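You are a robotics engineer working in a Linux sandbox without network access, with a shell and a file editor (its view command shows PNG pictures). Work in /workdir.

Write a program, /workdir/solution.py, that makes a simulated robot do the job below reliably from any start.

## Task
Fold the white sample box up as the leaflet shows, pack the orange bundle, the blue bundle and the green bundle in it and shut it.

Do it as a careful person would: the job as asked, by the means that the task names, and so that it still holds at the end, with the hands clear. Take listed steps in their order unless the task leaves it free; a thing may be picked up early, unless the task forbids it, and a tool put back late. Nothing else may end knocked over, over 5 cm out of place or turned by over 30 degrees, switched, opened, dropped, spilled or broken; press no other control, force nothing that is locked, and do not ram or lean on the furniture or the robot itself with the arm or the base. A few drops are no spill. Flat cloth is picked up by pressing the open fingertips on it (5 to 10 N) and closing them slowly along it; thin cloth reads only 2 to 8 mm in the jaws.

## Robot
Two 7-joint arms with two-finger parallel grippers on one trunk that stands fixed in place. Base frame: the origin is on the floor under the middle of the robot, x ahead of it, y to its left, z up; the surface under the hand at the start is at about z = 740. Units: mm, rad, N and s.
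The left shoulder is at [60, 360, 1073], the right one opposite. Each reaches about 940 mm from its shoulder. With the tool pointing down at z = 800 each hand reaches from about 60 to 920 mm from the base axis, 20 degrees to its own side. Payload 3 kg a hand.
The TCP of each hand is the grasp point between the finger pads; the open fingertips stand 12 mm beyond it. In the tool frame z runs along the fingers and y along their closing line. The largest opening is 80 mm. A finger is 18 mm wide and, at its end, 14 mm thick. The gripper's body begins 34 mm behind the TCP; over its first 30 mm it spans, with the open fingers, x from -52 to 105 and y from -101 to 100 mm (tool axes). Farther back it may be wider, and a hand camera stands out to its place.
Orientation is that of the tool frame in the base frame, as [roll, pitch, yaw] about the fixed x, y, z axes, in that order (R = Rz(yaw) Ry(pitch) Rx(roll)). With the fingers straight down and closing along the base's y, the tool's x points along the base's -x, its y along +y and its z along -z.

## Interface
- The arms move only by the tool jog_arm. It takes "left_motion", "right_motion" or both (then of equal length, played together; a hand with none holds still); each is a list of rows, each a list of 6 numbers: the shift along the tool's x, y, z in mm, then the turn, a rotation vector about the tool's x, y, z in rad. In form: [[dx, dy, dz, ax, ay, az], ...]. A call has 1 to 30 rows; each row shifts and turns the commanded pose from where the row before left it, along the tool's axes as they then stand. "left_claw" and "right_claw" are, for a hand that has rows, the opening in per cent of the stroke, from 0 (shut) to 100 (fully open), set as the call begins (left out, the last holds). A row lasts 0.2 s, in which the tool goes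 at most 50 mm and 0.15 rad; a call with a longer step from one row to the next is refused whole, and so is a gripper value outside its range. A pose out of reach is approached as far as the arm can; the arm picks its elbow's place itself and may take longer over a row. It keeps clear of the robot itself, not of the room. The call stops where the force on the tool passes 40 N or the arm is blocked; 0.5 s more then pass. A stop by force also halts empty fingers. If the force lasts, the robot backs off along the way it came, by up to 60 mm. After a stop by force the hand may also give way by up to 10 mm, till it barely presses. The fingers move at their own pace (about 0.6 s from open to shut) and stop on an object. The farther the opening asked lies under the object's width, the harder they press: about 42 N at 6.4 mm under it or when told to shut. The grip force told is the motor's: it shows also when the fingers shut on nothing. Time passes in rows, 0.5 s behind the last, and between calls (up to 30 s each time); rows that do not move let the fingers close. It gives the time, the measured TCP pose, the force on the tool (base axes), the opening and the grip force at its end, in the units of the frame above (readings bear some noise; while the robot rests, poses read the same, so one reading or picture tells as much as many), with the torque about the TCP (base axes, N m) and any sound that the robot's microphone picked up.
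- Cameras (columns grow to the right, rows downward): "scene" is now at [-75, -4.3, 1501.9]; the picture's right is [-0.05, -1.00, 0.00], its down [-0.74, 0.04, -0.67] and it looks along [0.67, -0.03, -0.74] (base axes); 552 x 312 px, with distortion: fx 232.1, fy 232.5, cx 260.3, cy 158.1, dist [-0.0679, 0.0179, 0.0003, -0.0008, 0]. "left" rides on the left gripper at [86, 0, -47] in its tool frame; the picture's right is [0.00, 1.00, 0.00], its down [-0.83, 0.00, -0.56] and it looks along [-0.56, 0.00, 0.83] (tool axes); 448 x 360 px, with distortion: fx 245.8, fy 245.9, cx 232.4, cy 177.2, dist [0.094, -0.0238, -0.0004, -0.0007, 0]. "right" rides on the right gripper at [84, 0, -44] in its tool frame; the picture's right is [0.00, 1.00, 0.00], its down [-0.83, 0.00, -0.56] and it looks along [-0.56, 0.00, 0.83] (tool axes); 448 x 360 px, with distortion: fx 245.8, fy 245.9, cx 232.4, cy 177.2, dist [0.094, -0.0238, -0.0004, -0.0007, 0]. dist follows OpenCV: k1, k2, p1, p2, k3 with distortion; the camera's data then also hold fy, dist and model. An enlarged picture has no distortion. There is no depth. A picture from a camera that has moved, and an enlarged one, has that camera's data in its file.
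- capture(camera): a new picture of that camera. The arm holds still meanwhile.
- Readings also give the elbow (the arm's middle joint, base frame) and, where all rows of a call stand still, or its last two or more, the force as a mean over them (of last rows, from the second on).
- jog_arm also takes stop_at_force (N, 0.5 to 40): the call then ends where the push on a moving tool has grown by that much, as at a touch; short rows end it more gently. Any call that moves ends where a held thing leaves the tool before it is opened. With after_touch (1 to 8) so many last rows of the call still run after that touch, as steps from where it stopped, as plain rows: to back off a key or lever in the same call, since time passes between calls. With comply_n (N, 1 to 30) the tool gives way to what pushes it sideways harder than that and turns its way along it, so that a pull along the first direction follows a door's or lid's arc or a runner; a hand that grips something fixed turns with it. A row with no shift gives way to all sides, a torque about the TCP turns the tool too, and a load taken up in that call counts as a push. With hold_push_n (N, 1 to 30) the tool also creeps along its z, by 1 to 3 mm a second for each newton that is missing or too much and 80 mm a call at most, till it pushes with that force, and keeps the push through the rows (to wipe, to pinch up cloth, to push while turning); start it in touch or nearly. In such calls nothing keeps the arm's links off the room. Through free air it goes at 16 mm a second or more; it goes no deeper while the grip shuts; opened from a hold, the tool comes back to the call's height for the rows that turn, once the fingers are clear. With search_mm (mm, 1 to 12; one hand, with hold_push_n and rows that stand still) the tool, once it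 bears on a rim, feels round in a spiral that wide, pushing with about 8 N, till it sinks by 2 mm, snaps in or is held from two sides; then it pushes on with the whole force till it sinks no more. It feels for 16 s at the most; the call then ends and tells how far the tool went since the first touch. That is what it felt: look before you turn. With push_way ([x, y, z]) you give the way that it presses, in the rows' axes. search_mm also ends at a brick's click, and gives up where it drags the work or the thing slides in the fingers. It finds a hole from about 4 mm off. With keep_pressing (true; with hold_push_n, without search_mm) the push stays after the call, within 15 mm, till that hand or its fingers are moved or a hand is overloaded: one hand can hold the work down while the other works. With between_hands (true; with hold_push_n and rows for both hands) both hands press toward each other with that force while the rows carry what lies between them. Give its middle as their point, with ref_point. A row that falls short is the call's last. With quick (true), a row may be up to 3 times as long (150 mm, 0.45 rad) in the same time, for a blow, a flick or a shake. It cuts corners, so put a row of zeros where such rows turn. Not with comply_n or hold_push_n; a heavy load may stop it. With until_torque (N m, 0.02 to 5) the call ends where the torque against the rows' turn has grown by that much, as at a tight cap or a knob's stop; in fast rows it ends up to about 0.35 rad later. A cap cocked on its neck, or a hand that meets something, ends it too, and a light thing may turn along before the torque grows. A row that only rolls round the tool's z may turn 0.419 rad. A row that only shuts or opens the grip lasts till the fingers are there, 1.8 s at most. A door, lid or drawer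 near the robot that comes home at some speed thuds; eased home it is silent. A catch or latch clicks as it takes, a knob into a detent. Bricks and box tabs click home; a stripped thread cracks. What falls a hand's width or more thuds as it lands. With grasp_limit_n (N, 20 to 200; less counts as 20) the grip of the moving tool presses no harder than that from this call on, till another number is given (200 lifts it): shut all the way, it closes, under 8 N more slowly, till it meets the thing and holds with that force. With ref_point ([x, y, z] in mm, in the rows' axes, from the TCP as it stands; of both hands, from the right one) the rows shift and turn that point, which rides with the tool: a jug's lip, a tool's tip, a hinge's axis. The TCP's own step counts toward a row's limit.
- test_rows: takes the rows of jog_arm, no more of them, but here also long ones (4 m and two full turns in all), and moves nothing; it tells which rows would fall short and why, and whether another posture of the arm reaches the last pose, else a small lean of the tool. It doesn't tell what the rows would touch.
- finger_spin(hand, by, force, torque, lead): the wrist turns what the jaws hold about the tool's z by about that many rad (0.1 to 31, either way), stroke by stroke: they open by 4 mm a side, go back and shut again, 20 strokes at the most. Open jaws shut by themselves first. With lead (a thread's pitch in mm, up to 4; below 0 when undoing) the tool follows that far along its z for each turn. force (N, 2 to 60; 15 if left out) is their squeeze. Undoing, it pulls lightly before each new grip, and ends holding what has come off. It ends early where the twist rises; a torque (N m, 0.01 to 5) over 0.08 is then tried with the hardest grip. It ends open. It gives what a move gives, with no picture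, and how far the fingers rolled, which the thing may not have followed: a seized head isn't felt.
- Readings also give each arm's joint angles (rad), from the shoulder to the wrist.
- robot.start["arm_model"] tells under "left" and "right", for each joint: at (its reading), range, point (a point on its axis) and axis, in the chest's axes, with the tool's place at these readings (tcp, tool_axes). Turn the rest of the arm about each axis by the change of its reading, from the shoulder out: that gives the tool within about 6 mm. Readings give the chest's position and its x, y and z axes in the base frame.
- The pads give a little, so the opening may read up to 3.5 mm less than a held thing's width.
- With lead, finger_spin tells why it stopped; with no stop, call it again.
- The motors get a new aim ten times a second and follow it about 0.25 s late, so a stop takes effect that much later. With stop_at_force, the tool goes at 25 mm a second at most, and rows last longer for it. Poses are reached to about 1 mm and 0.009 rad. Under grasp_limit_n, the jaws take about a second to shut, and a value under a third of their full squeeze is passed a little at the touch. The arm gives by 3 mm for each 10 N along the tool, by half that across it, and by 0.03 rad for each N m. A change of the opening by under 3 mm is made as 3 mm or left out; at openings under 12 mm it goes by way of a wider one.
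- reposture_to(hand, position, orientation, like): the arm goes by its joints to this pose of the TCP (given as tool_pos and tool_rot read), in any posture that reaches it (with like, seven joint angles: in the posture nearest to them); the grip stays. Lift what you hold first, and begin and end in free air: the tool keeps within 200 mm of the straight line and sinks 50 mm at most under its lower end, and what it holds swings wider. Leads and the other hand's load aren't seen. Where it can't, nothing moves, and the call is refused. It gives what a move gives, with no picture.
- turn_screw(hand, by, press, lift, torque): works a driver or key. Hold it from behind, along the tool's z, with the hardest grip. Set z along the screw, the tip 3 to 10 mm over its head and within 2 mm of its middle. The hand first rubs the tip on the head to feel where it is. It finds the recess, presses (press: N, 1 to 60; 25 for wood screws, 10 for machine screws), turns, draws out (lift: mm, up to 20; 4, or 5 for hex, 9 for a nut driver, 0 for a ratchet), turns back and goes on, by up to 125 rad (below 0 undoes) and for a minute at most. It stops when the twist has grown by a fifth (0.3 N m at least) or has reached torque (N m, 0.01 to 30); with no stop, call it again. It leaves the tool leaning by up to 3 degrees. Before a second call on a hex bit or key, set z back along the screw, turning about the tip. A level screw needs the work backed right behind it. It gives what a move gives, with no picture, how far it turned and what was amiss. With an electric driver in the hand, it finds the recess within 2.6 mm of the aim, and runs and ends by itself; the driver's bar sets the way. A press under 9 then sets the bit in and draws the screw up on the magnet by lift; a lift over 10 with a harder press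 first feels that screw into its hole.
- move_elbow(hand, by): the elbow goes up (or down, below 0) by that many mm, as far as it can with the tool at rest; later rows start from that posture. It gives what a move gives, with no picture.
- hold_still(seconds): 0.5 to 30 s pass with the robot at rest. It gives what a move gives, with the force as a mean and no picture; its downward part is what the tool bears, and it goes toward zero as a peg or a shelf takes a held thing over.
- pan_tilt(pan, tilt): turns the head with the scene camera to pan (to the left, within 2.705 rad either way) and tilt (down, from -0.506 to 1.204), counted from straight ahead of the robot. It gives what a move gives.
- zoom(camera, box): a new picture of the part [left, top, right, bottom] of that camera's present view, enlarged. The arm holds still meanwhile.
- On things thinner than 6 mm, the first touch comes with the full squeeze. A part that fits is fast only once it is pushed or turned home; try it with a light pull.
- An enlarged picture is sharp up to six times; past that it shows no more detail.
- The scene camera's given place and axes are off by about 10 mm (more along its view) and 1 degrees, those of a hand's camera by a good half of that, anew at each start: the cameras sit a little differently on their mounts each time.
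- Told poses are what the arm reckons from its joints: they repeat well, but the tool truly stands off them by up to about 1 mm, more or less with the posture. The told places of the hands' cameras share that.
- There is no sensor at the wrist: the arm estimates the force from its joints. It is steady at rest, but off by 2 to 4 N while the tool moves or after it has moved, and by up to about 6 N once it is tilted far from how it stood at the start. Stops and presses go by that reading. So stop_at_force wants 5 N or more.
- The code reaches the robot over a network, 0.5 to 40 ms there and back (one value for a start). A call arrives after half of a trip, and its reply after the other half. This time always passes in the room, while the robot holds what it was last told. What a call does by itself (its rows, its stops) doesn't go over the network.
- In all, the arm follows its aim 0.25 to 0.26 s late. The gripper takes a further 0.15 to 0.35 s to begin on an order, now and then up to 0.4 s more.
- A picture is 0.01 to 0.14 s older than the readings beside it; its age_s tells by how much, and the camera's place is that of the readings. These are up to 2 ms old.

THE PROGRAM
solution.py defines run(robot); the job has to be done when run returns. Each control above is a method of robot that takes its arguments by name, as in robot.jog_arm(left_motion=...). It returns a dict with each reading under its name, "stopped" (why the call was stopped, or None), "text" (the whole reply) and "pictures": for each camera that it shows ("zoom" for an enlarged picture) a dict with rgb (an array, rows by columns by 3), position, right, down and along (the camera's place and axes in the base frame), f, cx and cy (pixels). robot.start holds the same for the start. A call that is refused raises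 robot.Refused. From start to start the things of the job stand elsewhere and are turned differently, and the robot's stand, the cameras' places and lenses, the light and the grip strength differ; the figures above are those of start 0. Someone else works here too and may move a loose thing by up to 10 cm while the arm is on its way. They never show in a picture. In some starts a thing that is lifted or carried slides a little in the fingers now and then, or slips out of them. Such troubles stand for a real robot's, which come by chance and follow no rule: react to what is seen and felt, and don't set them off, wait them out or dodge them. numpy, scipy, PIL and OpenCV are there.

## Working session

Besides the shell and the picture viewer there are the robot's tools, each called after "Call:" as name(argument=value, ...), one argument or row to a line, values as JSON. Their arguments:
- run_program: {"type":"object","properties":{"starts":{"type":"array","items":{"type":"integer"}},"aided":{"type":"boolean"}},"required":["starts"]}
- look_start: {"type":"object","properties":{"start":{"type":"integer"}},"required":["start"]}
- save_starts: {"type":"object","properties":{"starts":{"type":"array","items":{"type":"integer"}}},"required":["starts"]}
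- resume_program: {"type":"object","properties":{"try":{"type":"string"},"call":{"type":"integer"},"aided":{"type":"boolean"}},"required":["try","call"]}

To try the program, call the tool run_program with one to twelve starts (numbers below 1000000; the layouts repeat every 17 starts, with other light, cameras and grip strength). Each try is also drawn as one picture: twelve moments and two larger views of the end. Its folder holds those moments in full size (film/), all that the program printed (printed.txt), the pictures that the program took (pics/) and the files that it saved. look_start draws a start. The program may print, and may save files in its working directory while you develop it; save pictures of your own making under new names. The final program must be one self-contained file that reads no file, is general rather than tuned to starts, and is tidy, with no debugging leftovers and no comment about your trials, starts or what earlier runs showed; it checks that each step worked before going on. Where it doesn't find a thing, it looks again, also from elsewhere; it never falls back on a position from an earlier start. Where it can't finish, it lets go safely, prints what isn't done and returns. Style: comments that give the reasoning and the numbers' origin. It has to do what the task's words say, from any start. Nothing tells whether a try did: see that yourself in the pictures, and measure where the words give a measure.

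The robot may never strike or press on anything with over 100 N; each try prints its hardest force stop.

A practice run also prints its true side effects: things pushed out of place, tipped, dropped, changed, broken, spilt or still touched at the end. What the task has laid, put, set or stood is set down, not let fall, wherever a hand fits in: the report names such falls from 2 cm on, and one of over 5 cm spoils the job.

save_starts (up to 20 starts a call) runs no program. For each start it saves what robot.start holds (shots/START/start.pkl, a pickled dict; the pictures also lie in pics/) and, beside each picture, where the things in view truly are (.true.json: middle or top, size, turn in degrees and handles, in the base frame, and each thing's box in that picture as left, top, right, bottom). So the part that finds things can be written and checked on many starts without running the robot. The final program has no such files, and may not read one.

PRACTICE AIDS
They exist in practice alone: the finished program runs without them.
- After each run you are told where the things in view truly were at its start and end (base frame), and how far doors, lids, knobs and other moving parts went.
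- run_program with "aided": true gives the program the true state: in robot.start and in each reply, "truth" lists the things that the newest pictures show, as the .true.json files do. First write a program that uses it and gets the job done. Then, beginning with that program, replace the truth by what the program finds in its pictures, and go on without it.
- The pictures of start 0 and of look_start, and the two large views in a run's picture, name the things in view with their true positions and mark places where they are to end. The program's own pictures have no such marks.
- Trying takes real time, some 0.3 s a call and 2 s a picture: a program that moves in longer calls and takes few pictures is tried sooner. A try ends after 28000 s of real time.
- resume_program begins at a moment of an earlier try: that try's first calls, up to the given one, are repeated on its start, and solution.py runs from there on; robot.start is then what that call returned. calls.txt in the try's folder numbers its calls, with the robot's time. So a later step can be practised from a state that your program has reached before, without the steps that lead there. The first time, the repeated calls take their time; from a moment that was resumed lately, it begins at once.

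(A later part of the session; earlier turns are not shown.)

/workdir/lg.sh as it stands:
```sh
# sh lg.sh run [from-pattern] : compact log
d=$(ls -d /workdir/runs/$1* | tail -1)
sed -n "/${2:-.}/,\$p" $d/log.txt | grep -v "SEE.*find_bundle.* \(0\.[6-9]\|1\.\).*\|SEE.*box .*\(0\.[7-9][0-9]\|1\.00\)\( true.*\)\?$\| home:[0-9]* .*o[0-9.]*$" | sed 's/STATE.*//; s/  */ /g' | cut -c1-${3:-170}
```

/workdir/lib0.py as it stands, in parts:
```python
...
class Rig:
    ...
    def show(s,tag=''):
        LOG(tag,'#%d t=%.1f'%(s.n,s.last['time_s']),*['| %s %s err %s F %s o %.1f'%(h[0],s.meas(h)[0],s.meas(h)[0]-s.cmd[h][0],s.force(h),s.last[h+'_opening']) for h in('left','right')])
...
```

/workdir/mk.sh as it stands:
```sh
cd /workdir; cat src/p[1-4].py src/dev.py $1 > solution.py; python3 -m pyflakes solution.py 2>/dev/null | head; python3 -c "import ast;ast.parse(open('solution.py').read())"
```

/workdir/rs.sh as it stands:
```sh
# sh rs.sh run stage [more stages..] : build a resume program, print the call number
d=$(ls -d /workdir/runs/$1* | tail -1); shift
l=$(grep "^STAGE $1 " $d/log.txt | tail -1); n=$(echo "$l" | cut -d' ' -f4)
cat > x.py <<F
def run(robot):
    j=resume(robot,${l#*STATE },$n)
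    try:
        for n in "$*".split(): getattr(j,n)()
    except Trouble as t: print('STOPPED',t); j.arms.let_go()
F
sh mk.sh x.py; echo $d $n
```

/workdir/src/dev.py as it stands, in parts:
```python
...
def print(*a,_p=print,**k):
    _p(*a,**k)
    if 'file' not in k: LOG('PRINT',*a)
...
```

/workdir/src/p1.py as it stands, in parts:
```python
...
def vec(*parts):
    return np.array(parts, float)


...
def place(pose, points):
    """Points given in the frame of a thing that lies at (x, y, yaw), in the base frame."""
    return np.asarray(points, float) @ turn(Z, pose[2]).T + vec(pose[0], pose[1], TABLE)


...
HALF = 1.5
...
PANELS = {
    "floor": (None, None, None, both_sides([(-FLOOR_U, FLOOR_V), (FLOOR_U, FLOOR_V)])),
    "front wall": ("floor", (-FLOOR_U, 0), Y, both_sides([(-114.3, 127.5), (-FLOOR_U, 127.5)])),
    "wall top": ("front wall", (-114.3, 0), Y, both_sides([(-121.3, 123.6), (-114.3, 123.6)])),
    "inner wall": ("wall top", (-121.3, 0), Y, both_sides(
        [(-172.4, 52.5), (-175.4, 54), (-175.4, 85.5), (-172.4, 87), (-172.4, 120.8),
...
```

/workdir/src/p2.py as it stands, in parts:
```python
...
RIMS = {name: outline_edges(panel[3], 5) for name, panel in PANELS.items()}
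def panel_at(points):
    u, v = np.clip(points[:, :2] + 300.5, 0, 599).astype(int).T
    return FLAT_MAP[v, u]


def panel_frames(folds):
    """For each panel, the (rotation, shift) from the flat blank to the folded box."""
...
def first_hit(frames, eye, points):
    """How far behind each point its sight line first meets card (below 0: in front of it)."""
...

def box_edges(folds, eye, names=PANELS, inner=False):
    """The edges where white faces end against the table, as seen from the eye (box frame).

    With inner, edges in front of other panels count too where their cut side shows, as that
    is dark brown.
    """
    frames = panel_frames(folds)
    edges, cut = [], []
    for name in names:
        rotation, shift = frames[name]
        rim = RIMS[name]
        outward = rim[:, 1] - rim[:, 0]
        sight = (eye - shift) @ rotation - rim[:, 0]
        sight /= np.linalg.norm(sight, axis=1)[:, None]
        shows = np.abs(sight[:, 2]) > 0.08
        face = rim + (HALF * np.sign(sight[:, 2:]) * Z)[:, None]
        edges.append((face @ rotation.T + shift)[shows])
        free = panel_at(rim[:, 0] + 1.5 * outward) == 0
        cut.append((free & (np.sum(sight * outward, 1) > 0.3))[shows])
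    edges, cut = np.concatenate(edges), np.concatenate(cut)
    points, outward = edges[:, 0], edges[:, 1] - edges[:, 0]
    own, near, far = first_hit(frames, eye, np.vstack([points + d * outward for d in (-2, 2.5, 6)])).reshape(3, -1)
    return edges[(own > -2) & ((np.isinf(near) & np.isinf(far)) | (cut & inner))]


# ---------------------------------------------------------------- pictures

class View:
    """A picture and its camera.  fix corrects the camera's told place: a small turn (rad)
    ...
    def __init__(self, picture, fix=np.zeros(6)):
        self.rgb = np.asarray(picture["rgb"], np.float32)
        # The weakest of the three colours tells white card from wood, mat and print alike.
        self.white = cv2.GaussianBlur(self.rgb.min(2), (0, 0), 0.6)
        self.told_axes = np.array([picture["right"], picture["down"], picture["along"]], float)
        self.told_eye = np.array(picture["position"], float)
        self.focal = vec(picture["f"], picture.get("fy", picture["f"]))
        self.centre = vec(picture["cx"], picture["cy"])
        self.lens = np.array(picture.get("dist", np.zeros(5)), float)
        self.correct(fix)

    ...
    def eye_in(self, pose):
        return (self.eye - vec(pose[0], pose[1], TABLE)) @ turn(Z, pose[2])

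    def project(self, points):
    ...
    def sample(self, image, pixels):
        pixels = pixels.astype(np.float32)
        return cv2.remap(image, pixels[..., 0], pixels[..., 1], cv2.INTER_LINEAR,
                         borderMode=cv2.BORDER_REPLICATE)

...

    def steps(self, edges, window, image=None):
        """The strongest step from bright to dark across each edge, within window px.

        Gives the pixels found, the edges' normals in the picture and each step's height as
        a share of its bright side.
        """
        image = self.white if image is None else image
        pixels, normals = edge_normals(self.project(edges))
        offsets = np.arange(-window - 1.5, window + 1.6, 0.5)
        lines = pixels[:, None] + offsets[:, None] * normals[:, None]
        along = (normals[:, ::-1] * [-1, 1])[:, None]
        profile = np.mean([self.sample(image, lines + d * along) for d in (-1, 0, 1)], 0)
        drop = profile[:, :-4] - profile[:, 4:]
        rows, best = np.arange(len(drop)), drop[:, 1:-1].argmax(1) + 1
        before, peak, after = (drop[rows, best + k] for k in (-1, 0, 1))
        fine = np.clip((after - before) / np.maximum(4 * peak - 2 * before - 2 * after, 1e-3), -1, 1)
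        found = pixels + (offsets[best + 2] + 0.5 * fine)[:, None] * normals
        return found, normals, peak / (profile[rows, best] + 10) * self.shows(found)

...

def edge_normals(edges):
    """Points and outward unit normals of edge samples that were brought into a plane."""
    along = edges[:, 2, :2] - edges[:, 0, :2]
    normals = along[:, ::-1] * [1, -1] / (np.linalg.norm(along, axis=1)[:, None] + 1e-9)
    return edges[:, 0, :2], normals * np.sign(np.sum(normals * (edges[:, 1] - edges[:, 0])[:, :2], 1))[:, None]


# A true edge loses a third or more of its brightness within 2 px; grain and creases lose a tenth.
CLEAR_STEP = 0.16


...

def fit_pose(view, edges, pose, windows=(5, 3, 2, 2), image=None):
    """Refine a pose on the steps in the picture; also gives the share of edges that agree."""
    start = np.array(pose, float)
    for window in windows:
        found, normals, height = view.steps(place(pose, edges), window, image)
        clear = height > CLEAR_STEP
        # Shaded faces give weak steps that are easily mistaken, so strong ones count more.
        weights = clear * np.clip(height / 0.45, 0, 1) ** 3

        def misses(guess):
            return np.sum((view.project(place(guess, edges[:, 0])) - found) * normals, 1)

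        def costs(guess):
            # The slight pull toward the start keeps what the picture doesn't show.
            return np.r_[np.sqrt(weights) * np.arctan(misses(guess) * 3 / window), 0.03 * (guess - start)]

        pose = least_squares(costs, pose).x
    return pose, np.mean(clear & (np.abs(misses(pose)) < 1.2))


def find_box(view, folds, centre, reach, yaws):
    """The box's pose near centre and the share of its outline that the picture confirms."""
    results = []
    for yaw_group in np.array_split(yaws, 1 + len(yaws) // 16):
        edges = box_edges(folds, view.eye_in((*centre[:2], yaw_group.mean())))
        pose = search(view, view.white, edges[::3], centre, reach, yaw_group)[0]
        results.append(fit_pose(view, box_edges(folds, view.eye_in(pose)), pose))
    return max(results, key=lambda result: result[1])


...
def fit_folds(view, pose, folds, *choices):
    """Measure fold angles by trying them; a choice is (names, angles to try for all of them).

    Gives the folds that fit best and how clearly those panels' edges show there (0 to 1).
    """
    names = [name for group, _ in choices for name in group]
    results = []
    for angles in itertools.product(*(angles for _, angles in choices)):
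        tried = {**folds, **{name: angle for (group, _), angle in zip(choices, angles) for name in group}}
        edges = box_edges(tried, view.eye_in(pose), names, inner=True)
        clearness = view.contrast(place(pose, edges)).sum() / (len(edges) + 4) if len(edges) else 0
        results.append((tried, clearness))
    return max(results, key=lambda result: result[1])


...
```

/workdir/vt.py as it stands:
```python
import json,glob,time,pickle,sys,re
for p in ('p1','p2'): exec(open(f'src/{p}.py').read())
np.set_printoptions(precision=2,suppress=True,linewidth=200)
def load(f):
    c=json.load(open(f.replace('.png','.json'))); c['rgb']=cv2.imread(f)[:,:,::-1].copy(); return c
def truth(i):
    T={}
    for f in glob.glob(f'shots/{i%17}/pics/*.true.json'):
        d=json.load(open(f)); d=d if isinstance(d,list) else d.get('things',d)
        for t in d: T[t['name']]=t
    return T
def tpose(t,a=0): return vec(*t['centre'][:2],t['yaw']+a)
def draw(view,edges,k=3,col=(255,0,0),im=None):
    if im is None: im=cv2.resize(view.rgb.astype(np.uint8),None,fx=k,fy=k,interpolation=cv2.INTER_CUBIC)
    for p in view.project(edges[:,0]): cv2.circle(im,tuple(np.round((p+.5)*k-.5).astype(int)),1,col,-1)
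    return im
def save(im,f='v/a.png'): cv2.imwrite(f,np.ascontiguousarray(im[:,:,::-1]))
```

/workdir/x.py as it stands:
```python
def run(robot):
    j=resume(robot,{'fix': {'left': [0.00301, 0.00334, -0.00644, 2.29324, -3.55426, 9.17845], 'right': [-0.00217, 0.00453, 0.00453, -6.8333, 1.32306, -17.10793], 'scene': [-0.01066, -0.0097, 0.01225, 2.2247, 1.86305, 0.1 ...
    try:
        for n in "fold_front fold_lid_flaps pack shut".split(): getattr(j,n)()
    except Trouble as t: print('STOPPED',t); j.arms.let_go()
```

```bash
cd /workdir && sed -i 's#d=$(ls -d /workdir/runs/$1\* | tail -1)#d=$(ls -d /workdir/runs/$1 /workdir/runs/$1_* 2>/dev/null | tail -1)#' lg.sh rs.sh && sh lg.sh 044_start1 "STAGE fold_ears" 170 | grep -i "SEE\|PRINT" | head -12; echo;  sh lg.sh 044_start5 "STAGE fold_ears" 170 | grep -i "SEE\|PRINT" | head -8; echo; sh lg.sh 044_start2 . 170 | grep -v "hand_pic\|calibrate:" | head -50; grep -h "calibrate \|find_mat" runs/044*/log.txt | grep -v "calibrate:"; sh lg.sh 044_start1 . | sed -n '/STAGE fold_sides/,/STAGE fold_ears/p' | grep -v "lift_flap\|hold_down"
```

```text
 SEE look_at_box:743 fit_folds [(('side', 1), 84.0), (('ear', 1, -1), 85.0)] 0.48
 SEE look_at_box:743 fit_folds [(('ear', 1, -1), 86.0)] 0.57
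 SEE look_at_box:743 fit_folds [(('ear', 1, 1), 86.0)] 0.27
 SEE look_at_box:743 fit_folds [(('side', 1), 84.0), (('ear', 1, -1), 85.0)] 0.49
 SEE look_at_box:743 fit_folds [(('ear', 1, -1), 86.0)] 0.58
 SEE look_at_box:743 fit_folds [(('ear', 1, 1), 84.0)] 0.24
 SEE look_at_box:743 fit_folds [(('side', 1), 84.0), (('ear', 1, -1), 85.0)] 0.49
 SEE look_at_box:743 fit_folds [(('ear', 1, -1), 86.0)] 0.57
 SEE look_at_box:743 fit_folds [(('ear', 1, 1), 84.0)] 0.25
PRINT Stopped: could not fold the ears in. Not done: fold the ears in; fold and lock the front wall; fold the lid's wings and tuck; pack the bundles; shut the lid.

 SEE look_at_box:743 fit_folds [(('side', 1), 82.0), (('ear', 1, -1), 85.0)] 0.27
 SEE look_at_box:743 fit_folds [(('ear', 1, -1), 88.0)] 0.27
 SEE look_at_box:743 fit_folds [(('ear', 1, 1), 10.0)] 0.06
 SEE look_at_box:743 fit_folds [(('side', 1), 82.0), (('ear', 1, -1), 85.0)] 0.28
 SEE look_at_box:743 fit_folds [(('ear', 1, -1), 88.0)] 0.26
 SEE look_at_box:743 fit_folds [(('ear', 1, 1), 10.0)] 0.07
 SEE look_at_box:743 fit_folds [(('side', 1), 82.0), (('ear', 1, -1), 85.0)] 0.29
 SEE look_at_box:743 fit_folds [(('ear', 1, -1), 88.0)] 0.26

#1 t3 home:589 l F[ 0 -1 0] d[-1.1 -0.4 -0.8] o80.1 r F[ 2 -1 0] d[ 0.2 0.1 -0.7] o80.1 box=(660,-161,182,0) or=(646,133,748,-4,0) bl=(666,-374,748,-5,0) gr=(581,208,748,
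 SEE survey:695 find_box [ 704.7 -135.6 270.6] 0.44
 SEE calibrated:713 calibrate [ 665.8 -143.2 269. ] 0.03
 SEE survey:695 find_box [ 704.9 -135.7 270.6] 0.43
 SEE calibrated:713 calibrate [ 656.7 -149.9 270.8] 0.15
#47 t77 survey:693 pan_tilt
 SEE survey:695 find_box [ 679.8 -152. 181.3] 0.48
 SEE calibrated:713 calibrate [ 660.4 -161.3 181.7] 0.89
 SEE found_mat:723 find_mat (array([423.6, -76.4, 0.5]), np.float64(310.0))
STAGE fold_sides call 73 
#80 t115 lift_flap:959 l F[ 0 -1 1] d[-0.7 -0.7 0. ] o0.0 r F[-1 2 2] d[0.5 0.4 0.2] o70.0
#81 t117 hold_down:818 r F[0 0 6] d[ 1. -0.2 3.4] o69.7
#82 t118 hold_down:820 r F[-10 -4 31] d[ 1.1 -0.1 3.2] o69.7 box=(661,-161,182,0)
#84 t120 lift_flap:963 l F[1 0 1] d[-1.4 -0.6 0.3] o0.0
#85 t121 lift_flap:966 l F[-3 11 3] d[-0.8 4.4 0.5] o0.0 box=(662,-161,182,0)
#86 t124 lift_flap:967 l F[-4 7 6] d[0.1 2.3 2.9] o0.0 box=(662,-161,181,0) RS=56.7
#87 t126 lift_flap:970 l F[-6 10 16] d[-0.8 2.2 8.4] o0.0 RS=144.8 RB=-19.2 RF=-19.2
#88 t134 lift_flap:971 hold_still box=(662,-161,182,0) RS=153.1 RB=-53.0 RF=-53.0
#89 t138 lift_flap:972 l F[-1 -1 0] d[-0.3 -0.1 -0.2] o0.0 RS=90.1 RB=-27.3 RF=-27.3
#90 t140 lift_flap:973 r F[2 0 0] d[ -1.7 -0.2 -13.4] o70.0
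 SEE look_at_box:743 fit_folds [(('side', -1), 88.0), (('ear', -1, 1), -26.0)] 0.80
PRINT Stopped: there is no room to slide the box into place. Not done: fold the sides up; fold the ears in; fold and lock the front wall; fold the lid's wings and tuck; p
  SEE calibrated:713 calibrate [ 582.8 -144.1   -4.8] 0.89
  SEE found_mat:723 find_mat (array([413.5, -61.7,  -3.5]), np.float64(305.0))
  SEE calibrated:713 calibrate [608.   36.   -5.3] 0.88
  SEE found_mat:723 find_mat (array([475.8,  73.3,   0. ]), np.float64(310.0))
  SEE calibrated:713 calibrate [ 665.8 -143.2  269. ] 0.03
  SEE calibrated:713 calibrate [ 656.7 -149.9  270.8] 0.15
  SEE calibrated:713 calibrate [ 660.4 -161.3  181.7] 0.89
  SEE found_mat:723 find_mat (array([423.6, -76.4,   0.5]), np.float64(310.0))
  SEE calibrated:713 calibrate [ 581.9 -169.9   21.6] 0.98
  SEE found_mat:723 find_mat (array([ 474.4, -123.5,    0. ]), np.float64(310.0))
STAGE fold_sides call 29 
 SEE confirm_box:755 box [ 582.8 -144. -4.8] 0.67 true (582, -143, -5, 0)
 SEE search_box:750 find_box [ 582.8 -144. -4.8] 0.67
 SEE look_at_box:743 fit_folds [(('side', 1), 92.0), (('ear', 1, 1), -34.0)] 0.76
#59 t87 pick:885 r F[0 0 1] d[-0.2 -0.1 -0.7] o51.0
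#60 t88 pick:886 r F[ 2 -2 2] d[-0.5 -0.1 -0.5] o51.0
#61 t90 pick:888 r F[ 2 -2 2] d[-0.4 -0.1 -0.5] o43.5 bl=(593,-363,748,-171,0)
#62 t92 put_aside:876 r F[1 0 0] d[-0.1 -0.1 0.2] o43.5 bl=(594,-362,756,177,0)
#63 t92 set_down:892 r F[ 0 -1 2] d[ 0.3 -0.2 0.1] o43.5 bl=(594,-362,748,177,0)
#64 t94 set_down:893 r F[-1 -2 2] d[-0.1 -0.1 0. ] o53.7 bl=(593,-362,748,177,0)
#65 t96 set_down:894 r F[ 3 -1 1] d[-1. 0. -0.5] o53.7
#72 t105 slide:925 l F[ 1 -1 1] d[-0.5 0.9 -0.4] o36.0
#74 t106 slide:927 l F[ 0 -1 0] d[ 0.2 0.6 -0.7] o36.0
#75 t108 slide:928 l F[ 0 -1 0] d[ 0.2 0.7 -0.6] o2.7 LS=90.3
#76 t110 slide:929 l F[ 1 -1 0] d[ 0.6 1. -0.1] o2.7 box=(524,-98,-3,0)
#77 t113 slide:931 l F[ 1 -1 -1] d[ 0.6 0.9 -0.1] o23.7
#78 t114 slide:932 l F[ 0 0 -1] d[-0.9 -0.4 -0.4] o23.7
 SEE confirm_box:755 box [524.3 -98.6 -3.5] 0.63 true (524, -98, -3, 0)
 SEE search_box:750 find_box [524.3 -98.6 -3.5] 0.65
 SEE look_at_box:743 fit_folds [(('side', -1), 92.0), (('ear', -1, 1), -34.0)] 0.78
STAGE fold_ears call 100 
```

```bash
cd /workdir && cat >> vt.py <<'E'
def states(run):
    out=[]
    with open(f'runs/{run}/states.pkl','rb') as f:
        while True:
            try: out.append(pickle.load(f))
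            except EOFError: return out
KEY={'RF':('ear',-1,-1),'RB':('ear',-1,1),'LF':('ear',1,-1),'LB':('ear',1,1),'RS':('side',-1),'LS':('side',1),'FW':'front wall','WT':'wall top','IW':'inner wall','BW':'back wall','LID':'lid','TK':'tuck','RW':('wing',-1),'LW':('wing',1)}
def tfolds(s): return {KEY[k]:v for k,v in s['T'].items() if k in KEY}
def sview(s): return View(s['pic'],s['fix'][s['cam']])
def grid(ims,cols,f='v/a.png',scale=1):
    h=max(i.shape[0] for i in ims); w=max(i.shape[1] for i in ims); rows=(len(ims)+cols-1)//cols; o=np.zeros((rows*h,cols*w,3),np.uint8)
    for k,i in enumerate(ims): o[k//cols*h:k//cols*h+i.shape[0],k%cols*w:k%cols*w+i.shape[1]]=i
    save(cv2.resize(o,None,fx=scale,fy=scale,interpolation=cv2.INTER_AREA if scale<1 else cv2.INTER_CUBIC),f)
E
python3 - <<'E'
exec(open('/workdir/vt.py').read())
import os; os.chdir('/workdir')
a=states('044_start2'); b=states('044_start5'); c=states('044_start1'); d=states('044_start13')
ims=[a[0]['pic']['rgb'],b[-1]['pic']['rgb'],c[-1]['pic']['rgb'],[s for s in c if 'found_mat' in s['where']][0]['pic']['rgb'],[s for s in d if 'pack' in s['where']][4]['pic']['rgb'],d[-2]['pic']['rgb']]
grid(ims,2,scale=1.3)
E
```

```text
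(no output)
```

View /workdir/v/a.png

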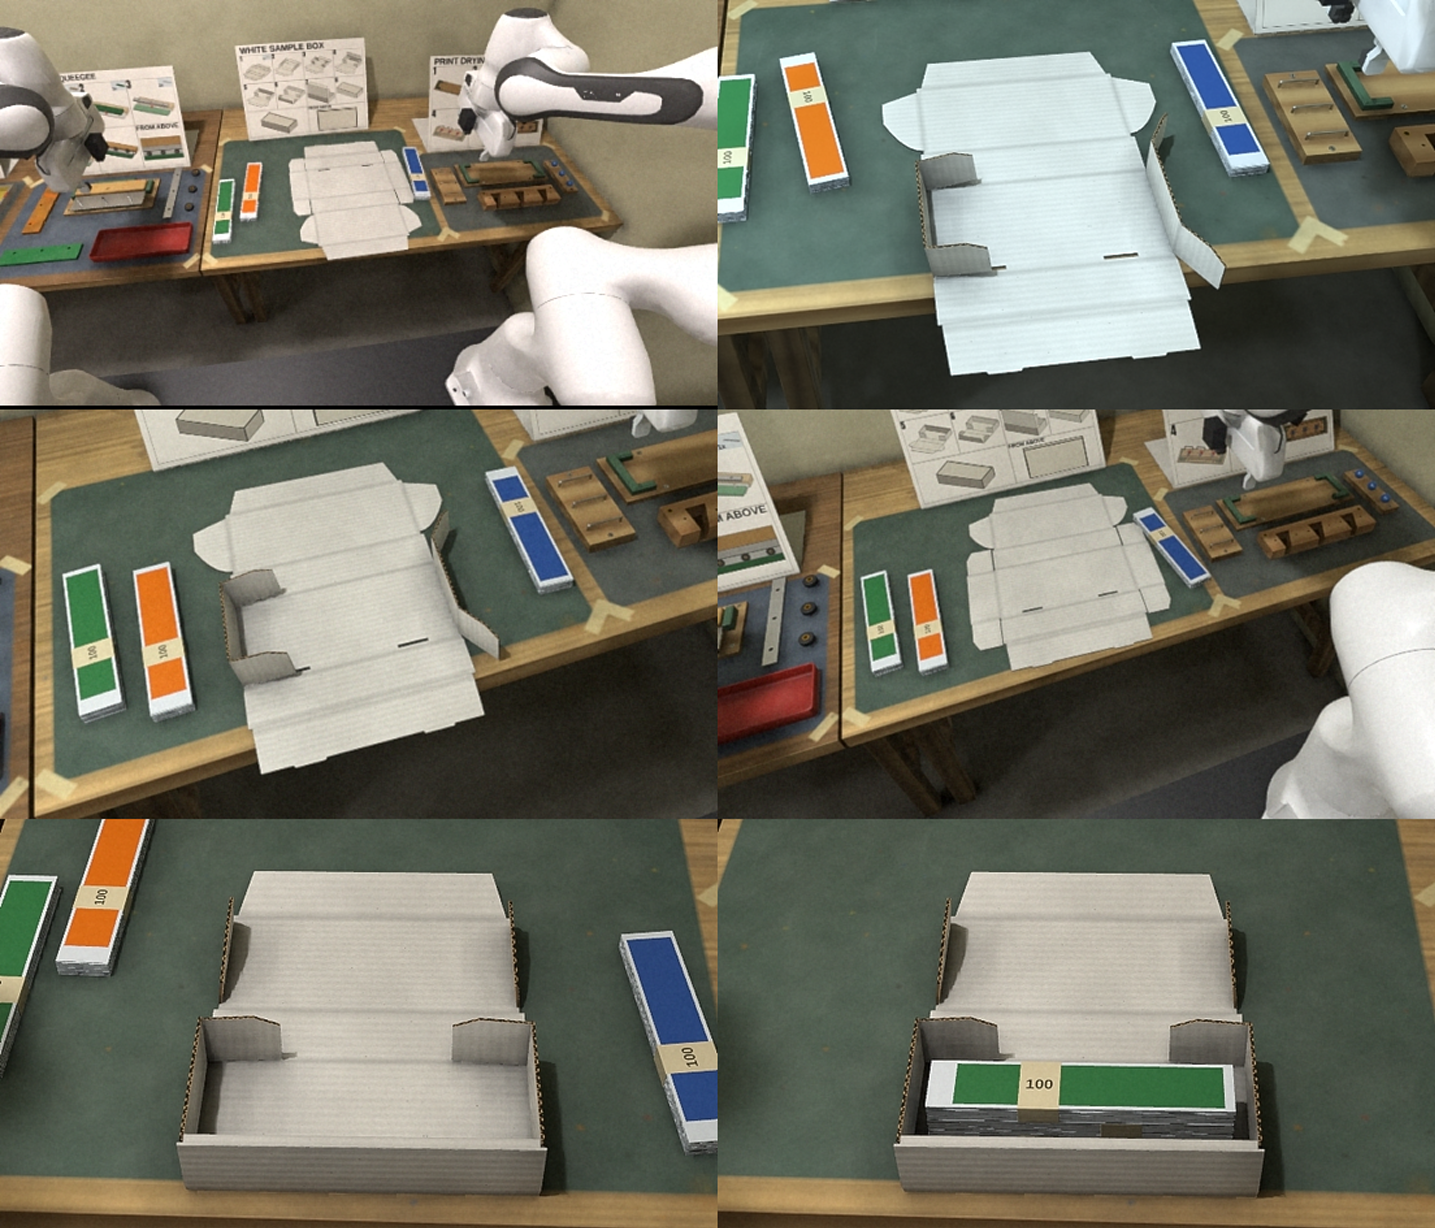

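```bash
cd /workdir && python3 - <<'E'
exec(open('/workdir/vt.py').read())
b=states('044_start5'); c=states('044_start1'); d=states('044_start13')
ims=[]
for s in (b[-1],c[-1],[s for s in d if 'pack' in s['where']][4]):
    v=sview(s); r,g,bl=cv2.split(v.rgb*np.float32(s['white'].mean()/s['white']))
    for x in ((r-bl)*3+60,(r-bl)/(r+bl+30)*600+60):
        ims.append(np.repeat(np.clip(cv2.GaussianBlur(x,(0,0),.7),0,255).astype(np.uint8)[...,None],3,2))
grid(ims,2,scale=1.3)
E
```

```text
(no output)
```

View /workdir/v/a.png

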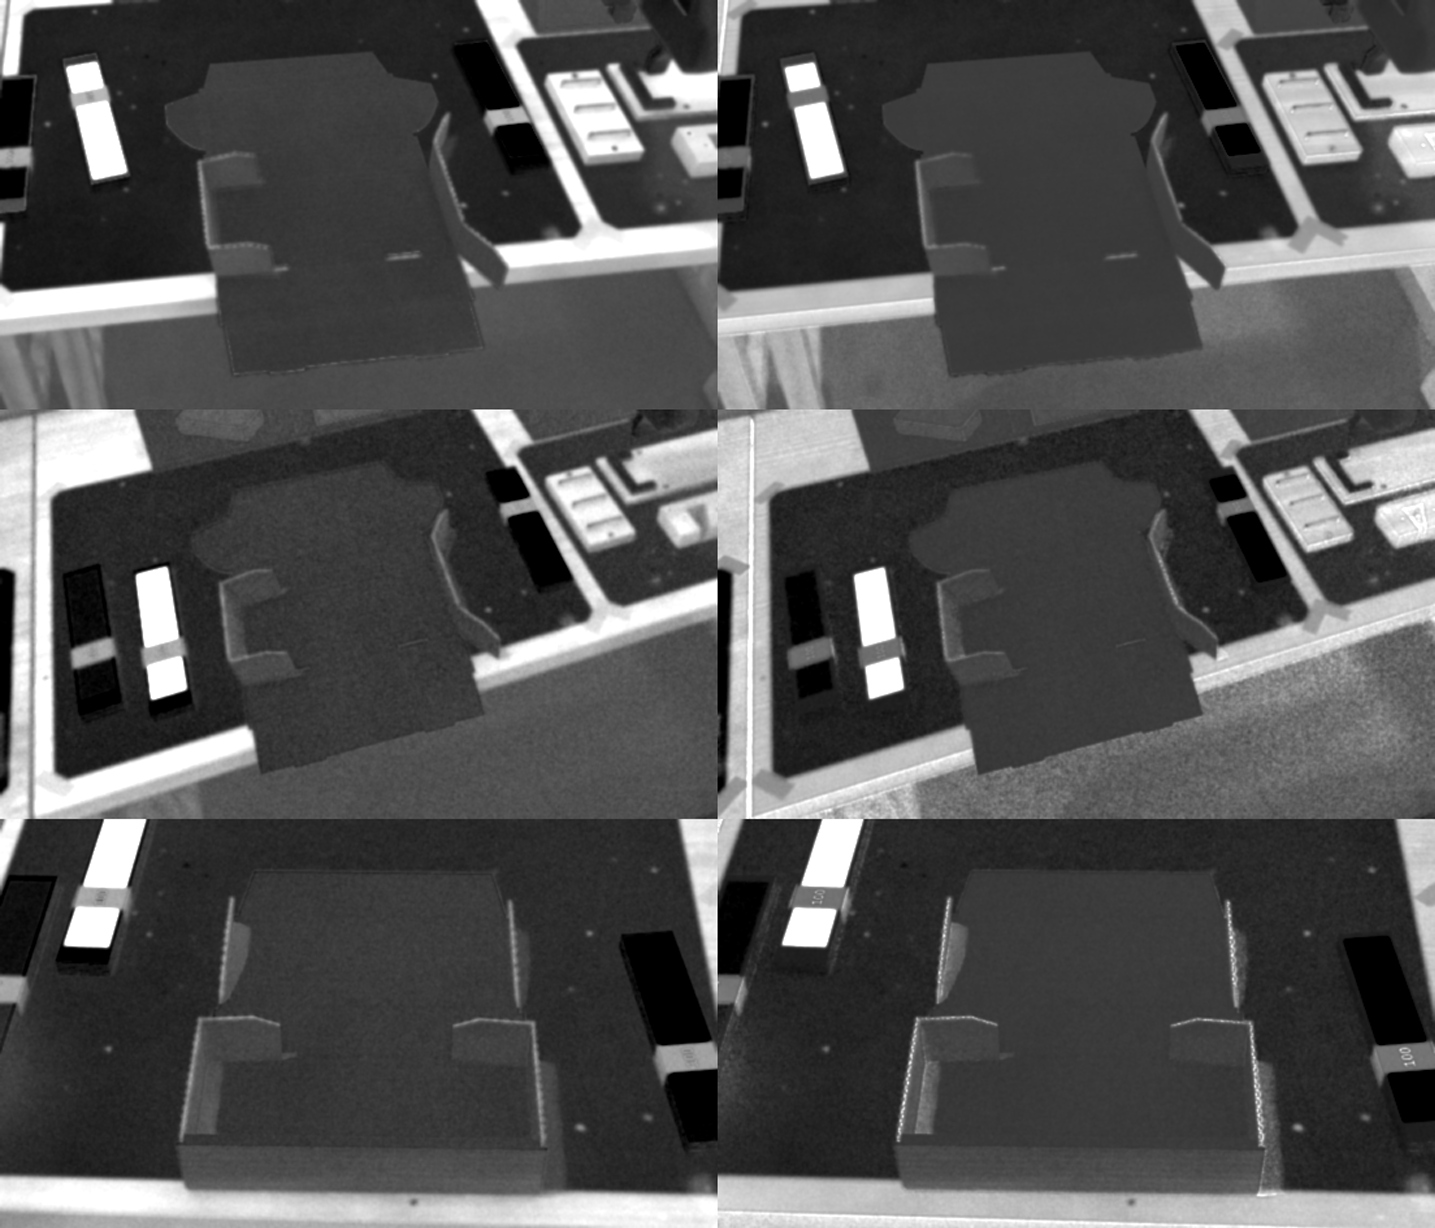

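```bash
cd /workdir && python3 - <<'E'
s=open('src/p2.py').read()
print(s.index("def box_edges") if "def box_edges" in s else 'p1')
for f in ('src/p1.py','src/p2.py'):
    s=open(f).read()
    if "def box_edges" in s:
        a=s.index("def box_edges"); b=s.index("# ---------------------------------------------------------------- pictures") if "- pictures" in s else len(s)
        s=s[:a]+'''def box_edges(folds, eye, names=PANELS):
    """The edges where white faces end against the table, as seen from the eye (box frame)."""
    frames = panel_frames(folds)
    edges = []
    for name in names:
        rotation, shift = frames[name]
        sight = (eye - shift) @ rotation - RIMS[name][:, 0]
        shows = np.abs(sight[:, 2]) > 0.15 * np.linalg.norm(sight, axis=1)
        face = RIMS[name] + (HALF * np.sign(sight[:, 2:]) * Z)[:, None]
        edges.append((face @ rotation.T + shift)[shows])
    edges = np.concatenate(edges)
    points, outward = edges[:, 0], edges[:, 1] - edges[:, 0]
    own, near, far = first_hit(frames, eye, np.vstack([points + d * outward for d in (-2, 2.5, 6)])).reshape(3, -1)
    return edges[(own > -2) & np.isinf(near) & np.isinf(far)]


def box_cuts(folds, eye, names=PANELS):
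    """The middle lines of the raised panels' cut edges that face the eye (box frame)."""
    frames = panel_frames(folds)
    cuts = []
    for name in names:
        rotation, shift = frames[name]
        rim = RIMS[name]
        outward, sight = rim[:, 1] - rim[:, 0], (eye - shift) @ rotation - rim[:, 0]
        shows = np.sum(sight * outward, 1) > 0.45 * np.linalg.norm(sight, axis=1)
        shows &= panel_at(rim[:, 0] + 1.5 * outward) == 0
        cuts.append((np.stack([rim[:, 0], rim[:, 0] + Z, rim[:, 2]], 1) @ rotation.T + shift)[shows])
    cuts = np.concatenate(cuts)
    return cuts[(cuts[:, 0, 2] > 10) & (first_hit(frames, eye, cuts[:, 0]) > -5)]


'''+s[b:]
        open(f,'w').write(s)
s=open('src/p2.py').read()
a=s.index("    def steps(self"); b=s.index("def edge_normals")
s=s[:a]+'''    def peaks(self, edges, window, image, spread, response):
        """Where, within window px across each edge, the response to the image's profile is
        greatest.  Gives the pixels found, the edges' normals in the picture and the responses."""
        pixels, normals = edge_normals(self.project(edges))
        offsets = np.arange(-window - 0.5, window + 0.6, 0.5)
        along = (normals[:, ::-1] * [-1, 1])[:, None]

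        def profile(shift):
            lines = pixels[:, None] + (offsets + shift)[:, None] * normals[:, None]
            return np.mean([self.sample(image, lines + d * along) for d in range(-spread, spread + 1)], 0)

        if not len(edges):
            return pixels, normals, np.zeros(0)
        strength, height = response(profile)
        rows, best = np.arange(len(edges)), strength[:, 1:-1].argmax(1) + 1
        before, peak, after = (strength[rows, best + k] for k in (-1, 0, 1))
        fine = np.clip((after - before) / np.maximum(4 * peak - 2 * before - 2 * after, 1e-4), -1, 1)
        found = pixels + (offsets[best] + 0.5 * fine)[:, None] * normals
        return found, normals, height[rows, best] * self.shows(found)

    def steps(self, edges, window, image=None):
        """Drops from bright to dark.  A true edge loses 45 % of its brightness within 2 px,
        which counts as 1; grain and creases lose a tenth."""
        def response(profile):
            inside, outside = profile(-1), profile(1)
            return inside - outside, (inside - outside) / (inside + 10) / 0.45

        return self.peaks(edges, window, self.white if image is None else image, 1, response)

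    def ridges(self, cuts, window):
        """Brown lines.  A cut edge is a sixth browner than what lies beside it, which counts as 1."""
        def response(profile):
            middle, flanks = profile(0), np.array([profile(-3), profile(3)])
            return middle - flanks.mean(0), (middle - flanks.max(0)) * 6

        # Averaged over a whole wave of the corrugation.
        return self.peaks(cuts, window, self.brown, 3, response)


'''+s[b:]
s=s.replace('''        self.told_axes =''','''        self.brown = cv2.GaussianBlur(np.log((self.rgb[..., 0] + 15) / (self.rgb[..., 2] + 15)), (0, 0), 0.7)
        self.told_axes =''')
s=s.replace('''# A true edge loses a third or more of its brightness within 2 px; grain and creases lose a tenth.
CLEAR_STEP = 0.16
''','''# From this response on, a step or a ridge is taken as seen.
CLEAR = 0.35
''').replace("CLEAR_STEP","CLEAR")
a=s.index("def fit_pose"); b=s.index("def find_box")
s=s[:a]+'''def fit_pose(view, edges, pose, windows=(5, 3, 2, 2), image=None, cuts=np.zeros((0, 3, 3))):
    """Refine a pose on the picture; also gives the share of edges and cuts that agree."""
    start, points = np.array(pose, float), np.concatenate([edges[:, 0], cuts[:, 0]])
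    for window in windows:
        found, normals, height = map(np.concatenate, zip(view.steps(place(pose, edges), window, image),
                                                         view.ridges(place(pose, cuts), window)))
        # Shaded faces give weak steps that are easily mistaken, so strong ones count more.
        weights = (height > CLEAR) * np.clip(height, 0, 1) ** 1.5

        def misses(guess):
            return np.sum((view.project(place(guess, points)) - found) * normals, 1)

        def costs(guess):
            # The slight pull toward the start keeps what the picture doesn't show.
            return np.r_[weights * np.arctan(misses(guess) * 3 / window), 0.03 * (guess - start)]

        pose = least_squares(costs, pose).x
    return pose, np.mean((height > CLEAR) & (np.abs(misses(pose)) < 1.2))


def fit_box(view, folds, pose, windows=(5, 3, 2, 2), unsure=()):
    """Refine the box's pose on all its panels but the unsure ones."""
    eye, names = view.eye_in(pose), [name for name in PANELS if name not in unsure]
    return fit_pose(view, box_edges(folds, eye, names), pose, windows, cuts=box_cuts(folds, eye, names))


'''+s[b:]
s=s.replace("results.append(fit_pose(view, box_edges(folds, view.eye_in(pose)), pose))","results.append(fit_box(view, folds, pose))")
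a=s.index("        edges = box_edges(tried, view.eye_in(pose), names, inner=True)"); b=s.index("        results.append((tried, clearness))")
s=s[:a]+'''        seen = np.r_[view.steps(place(pose, box_edges(tried, view.eye_in(pose), names)), 0)[2],
                     view.ridges(place(pose, box_cuts(tried, view.eye_in(pose), names)), 0)[2]]
        clearness = np.clip(seen, -0.3, 1).sum() / (len(seen) + 4)
'''+s[b:]
open('src/p2.py','w').write(s)
E
cat > t4.py <<'E'
exec(open('vt.py').read())
for run in sys.argv[1:]:
  last=None
  for s in states(run):
    if 'look_at_box' not in s['where'] or s['cam']!='scene': continue
    F=tfolds(s); key=(tuple(round(v/3) for v in F.values()),s['T']['box'])
    if key==last: continue
    last=key; v=sview(s); tb=vec(*s['T']['box'][:3])
    G={k:(0 if abs(a)<4 else a) for k,a in F.items()}
    p,sh=fit_box(v,G,tb+[2,2,0.5],unsure=['tuck'] if G.get('tuck',0)>4 else [])
    o=''
    for k,a in G.items():
        if a and (k=='tuck' or k[0] in('side','ear','wing')) and not(k[0]=='ear' and k[2]==-1 and G.get('front wall')):
            f,c=fit_folds(v,p,G,([k],np.arange(-50,120,2) if k[0]=='ear' else np.arange(0,112,2)))
            o+=' %s %.0f:%.0f(%.2f)'%([n for n in KEY if KEY[n]==k][0],a,f[k],c)
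    print(run[4:],s['call'],(p-tb).round(1),'%.2f'%sh,o)
E
time python3 t4.py 044_start1 044_start5 044_start13 044_start2
```

```text
2436
start1 35 [ 0.8 -1.1  0.2] 1.00 
start1 48 [ 0.2 -1.1  0.1] 0.94  LB -34:-34(0.59) LS 92:92(0.59) LF -34:-34(0.57)
start1 80 [ 0.4 -0.6 -0.4] 0.99  LB -34:-34(0.56) LS 90:90(0.58) LF -34:-34(0.54)
start1 100 [ 0.8 -1.  -0.4] 0.97  RF -33:-34(0.76) RS 92:90(0.79) RB -33:-34(0.50) LB -34:-34(0.56) LS 90:90(0.60) LF -34:-36(0.52)
start1 122 [ 0.5 -1.  -0.3] 0.92  RF -33:-34(0.74) RS 92:90(0.79) RB -33:-34(0.48) LB 83:84(0.27) LS 84:84(0.44) LF 86:86(0.35)
start1 132 [ 0.  -0.8 -0.3] 0.93  RF -33:-34(0.75) RS 92:90(0.78) RB -33:-32(0.46) LB 83:84(0.26) LS 84:84(0.47) LF 86:86(0.35)
start1 142 [ 1.  -1.  -0.3] 0.92  RF -33:-34(0.74) RS 92:90(0.79) RB -33:-34(0.46) LB 83:84(0.25) LS 84:84(0.46) LF 86:86(0.36)
start5 36 [-0.2  0.1 -0.4] 1.00 
start5 49 [-0.1 -0.3 -0.4] 0.91  LB -29:-28(0.53) LS 91:90(0.48) LF -29:-2(0.19)
start5 70 [ 0.7  0.1 -0. ] 0.93  LB -29:-30(0.57) LS 90:92(0.41) LF -29:-30(0.56)
start5 91 [ 0.3  0.1 -0.1] 0.91  RF -32:-34(0.70) RS 92:92(0.69) LB -29:-30(0.57) LS 90:92(0.39) LF -29:-30(0.52) RB -32:-34(0.38)
start5 114 [ 0.4  0.1 -0. ] 0.92  RF -32:-34(0.69) RS 92:92(0.71) LB 86:88(0.09) LS 82:82(0.63) LF 84:84(0.27) RB -32:-34(0.38)
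start5 132 [ 0.6 -0.8  0. ] 0.92  RF -32:-34(0.69) RS 92:92(0.71) LB 86:88(0.09) LS 82:82(0.63) LF 84:84(0.28) RB -32:-34(0.40)
start13 37 [ 0.9 -1.1 -0.3] 1.00 
start13 50 [ 0.3 -0.8 -0.4] 1.00  LF -34:-34(0.71) LS 92:92(0.81) LB -34:-34(0.74)
start13 69 [ 1.1 -0.8  0.1] 1.00  LF -34:-34(0.78) LS 90:90(0.83) LB -34:-34(0.73)
start13 88 [ 0.4 -1.3  0.1] 0.95  LF -34:-34(0.74) LS 90:90(0.82) LB -34:-34(0.74) RF -30:-32(0.80) RS 91:90(0.84) RB -30:-30(0.57)
start13 109 [ 0.9 -1.4  0.1] 0.93  LF 85:86(0.58) LS 83:82(0.61) LB 86:86(0.51) RF -30:-32(0.78) RS 91:90(0.84) RB -30:-30(0.58)
start13 133 [ 1.  -1.4  0.1] 0.98  LF 85:86(0.61) LS 83:82(0.62) LB 86:86(0.48) RF 86:86(0.82) RS 82:80(0.79) RB 84:84(0.55)
start13 144 [ 0.2 -0.6 -0.3] 0.98  LF 85:86(0.49) LS 90:90(0.68) LB 86:86(0.43) RF 86:86(0.81) RS 82:80(0.79) RB 84:84(0.52)
start13 164 [ 0.6 -1.   0.1] 0.97  LF 85:86(0.51) LS 90:90(0.68) LB 86:86(0.45) RF 86:86(0.81) RS 90:90(0.72) RB 84:84(0.50)
start13 196 [ 0.5 -1.3  0. ] 0.74  LS 91:90(0.76) LB 86:86(0.56) RS 91:90(0.84) RB 84:84(0.62)
start13 228 [ 0.9 -1.1  0.2] 0.74  LS 91:90(0.75) LB 86:86(0.57) RS 91:90(0.85) RB 84:84(0.64)
start13 247 [ 0.6 -1.6  0.1] 0.72  LS 91:90(0.75) LB 86:86(0.55) LW 97:98(0.77) RS 91:90(0.84) RB 84:84(0.62)
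start13 267 [ 1.  -1.7  0.1] 0.67  LS 91:90(0.76) LB 86:86(0.56) LW 97:98(0.77) RS 91:90(0.85) RB 84:84(0.61) RW 97:98(0.77)
start13 286 [ 0.1 -0.8 -0.1] 0.60  LS 91:90(0.74) LB 86:86(0.57) LW 97:98(0.73) TK 21:20(0.94) RS 91:90(0.84) RB 84:84(0.63) RW 97:96(0.76)
start13 304 [ 0.  -0.5 -0.1] 0.63  LS 91:90(0.69) LB 86:86(0.57) LW 97:98(0.76) TK 21:20(0.94) RS 91:90(0.85) RB 84:84(0.62) RW 97:96(0.76)
start2 79 [ 0.4 -0.2 -0.3] 1.00 
start2 92 [ 0.3 -0.4 -0.5] 1.00  RF -27:-28(0.68) RS 90:90(0.57) RB -27:-28(0.71)
real	0m14.560s
user	0m14.171s
sys	0m0.138s
```

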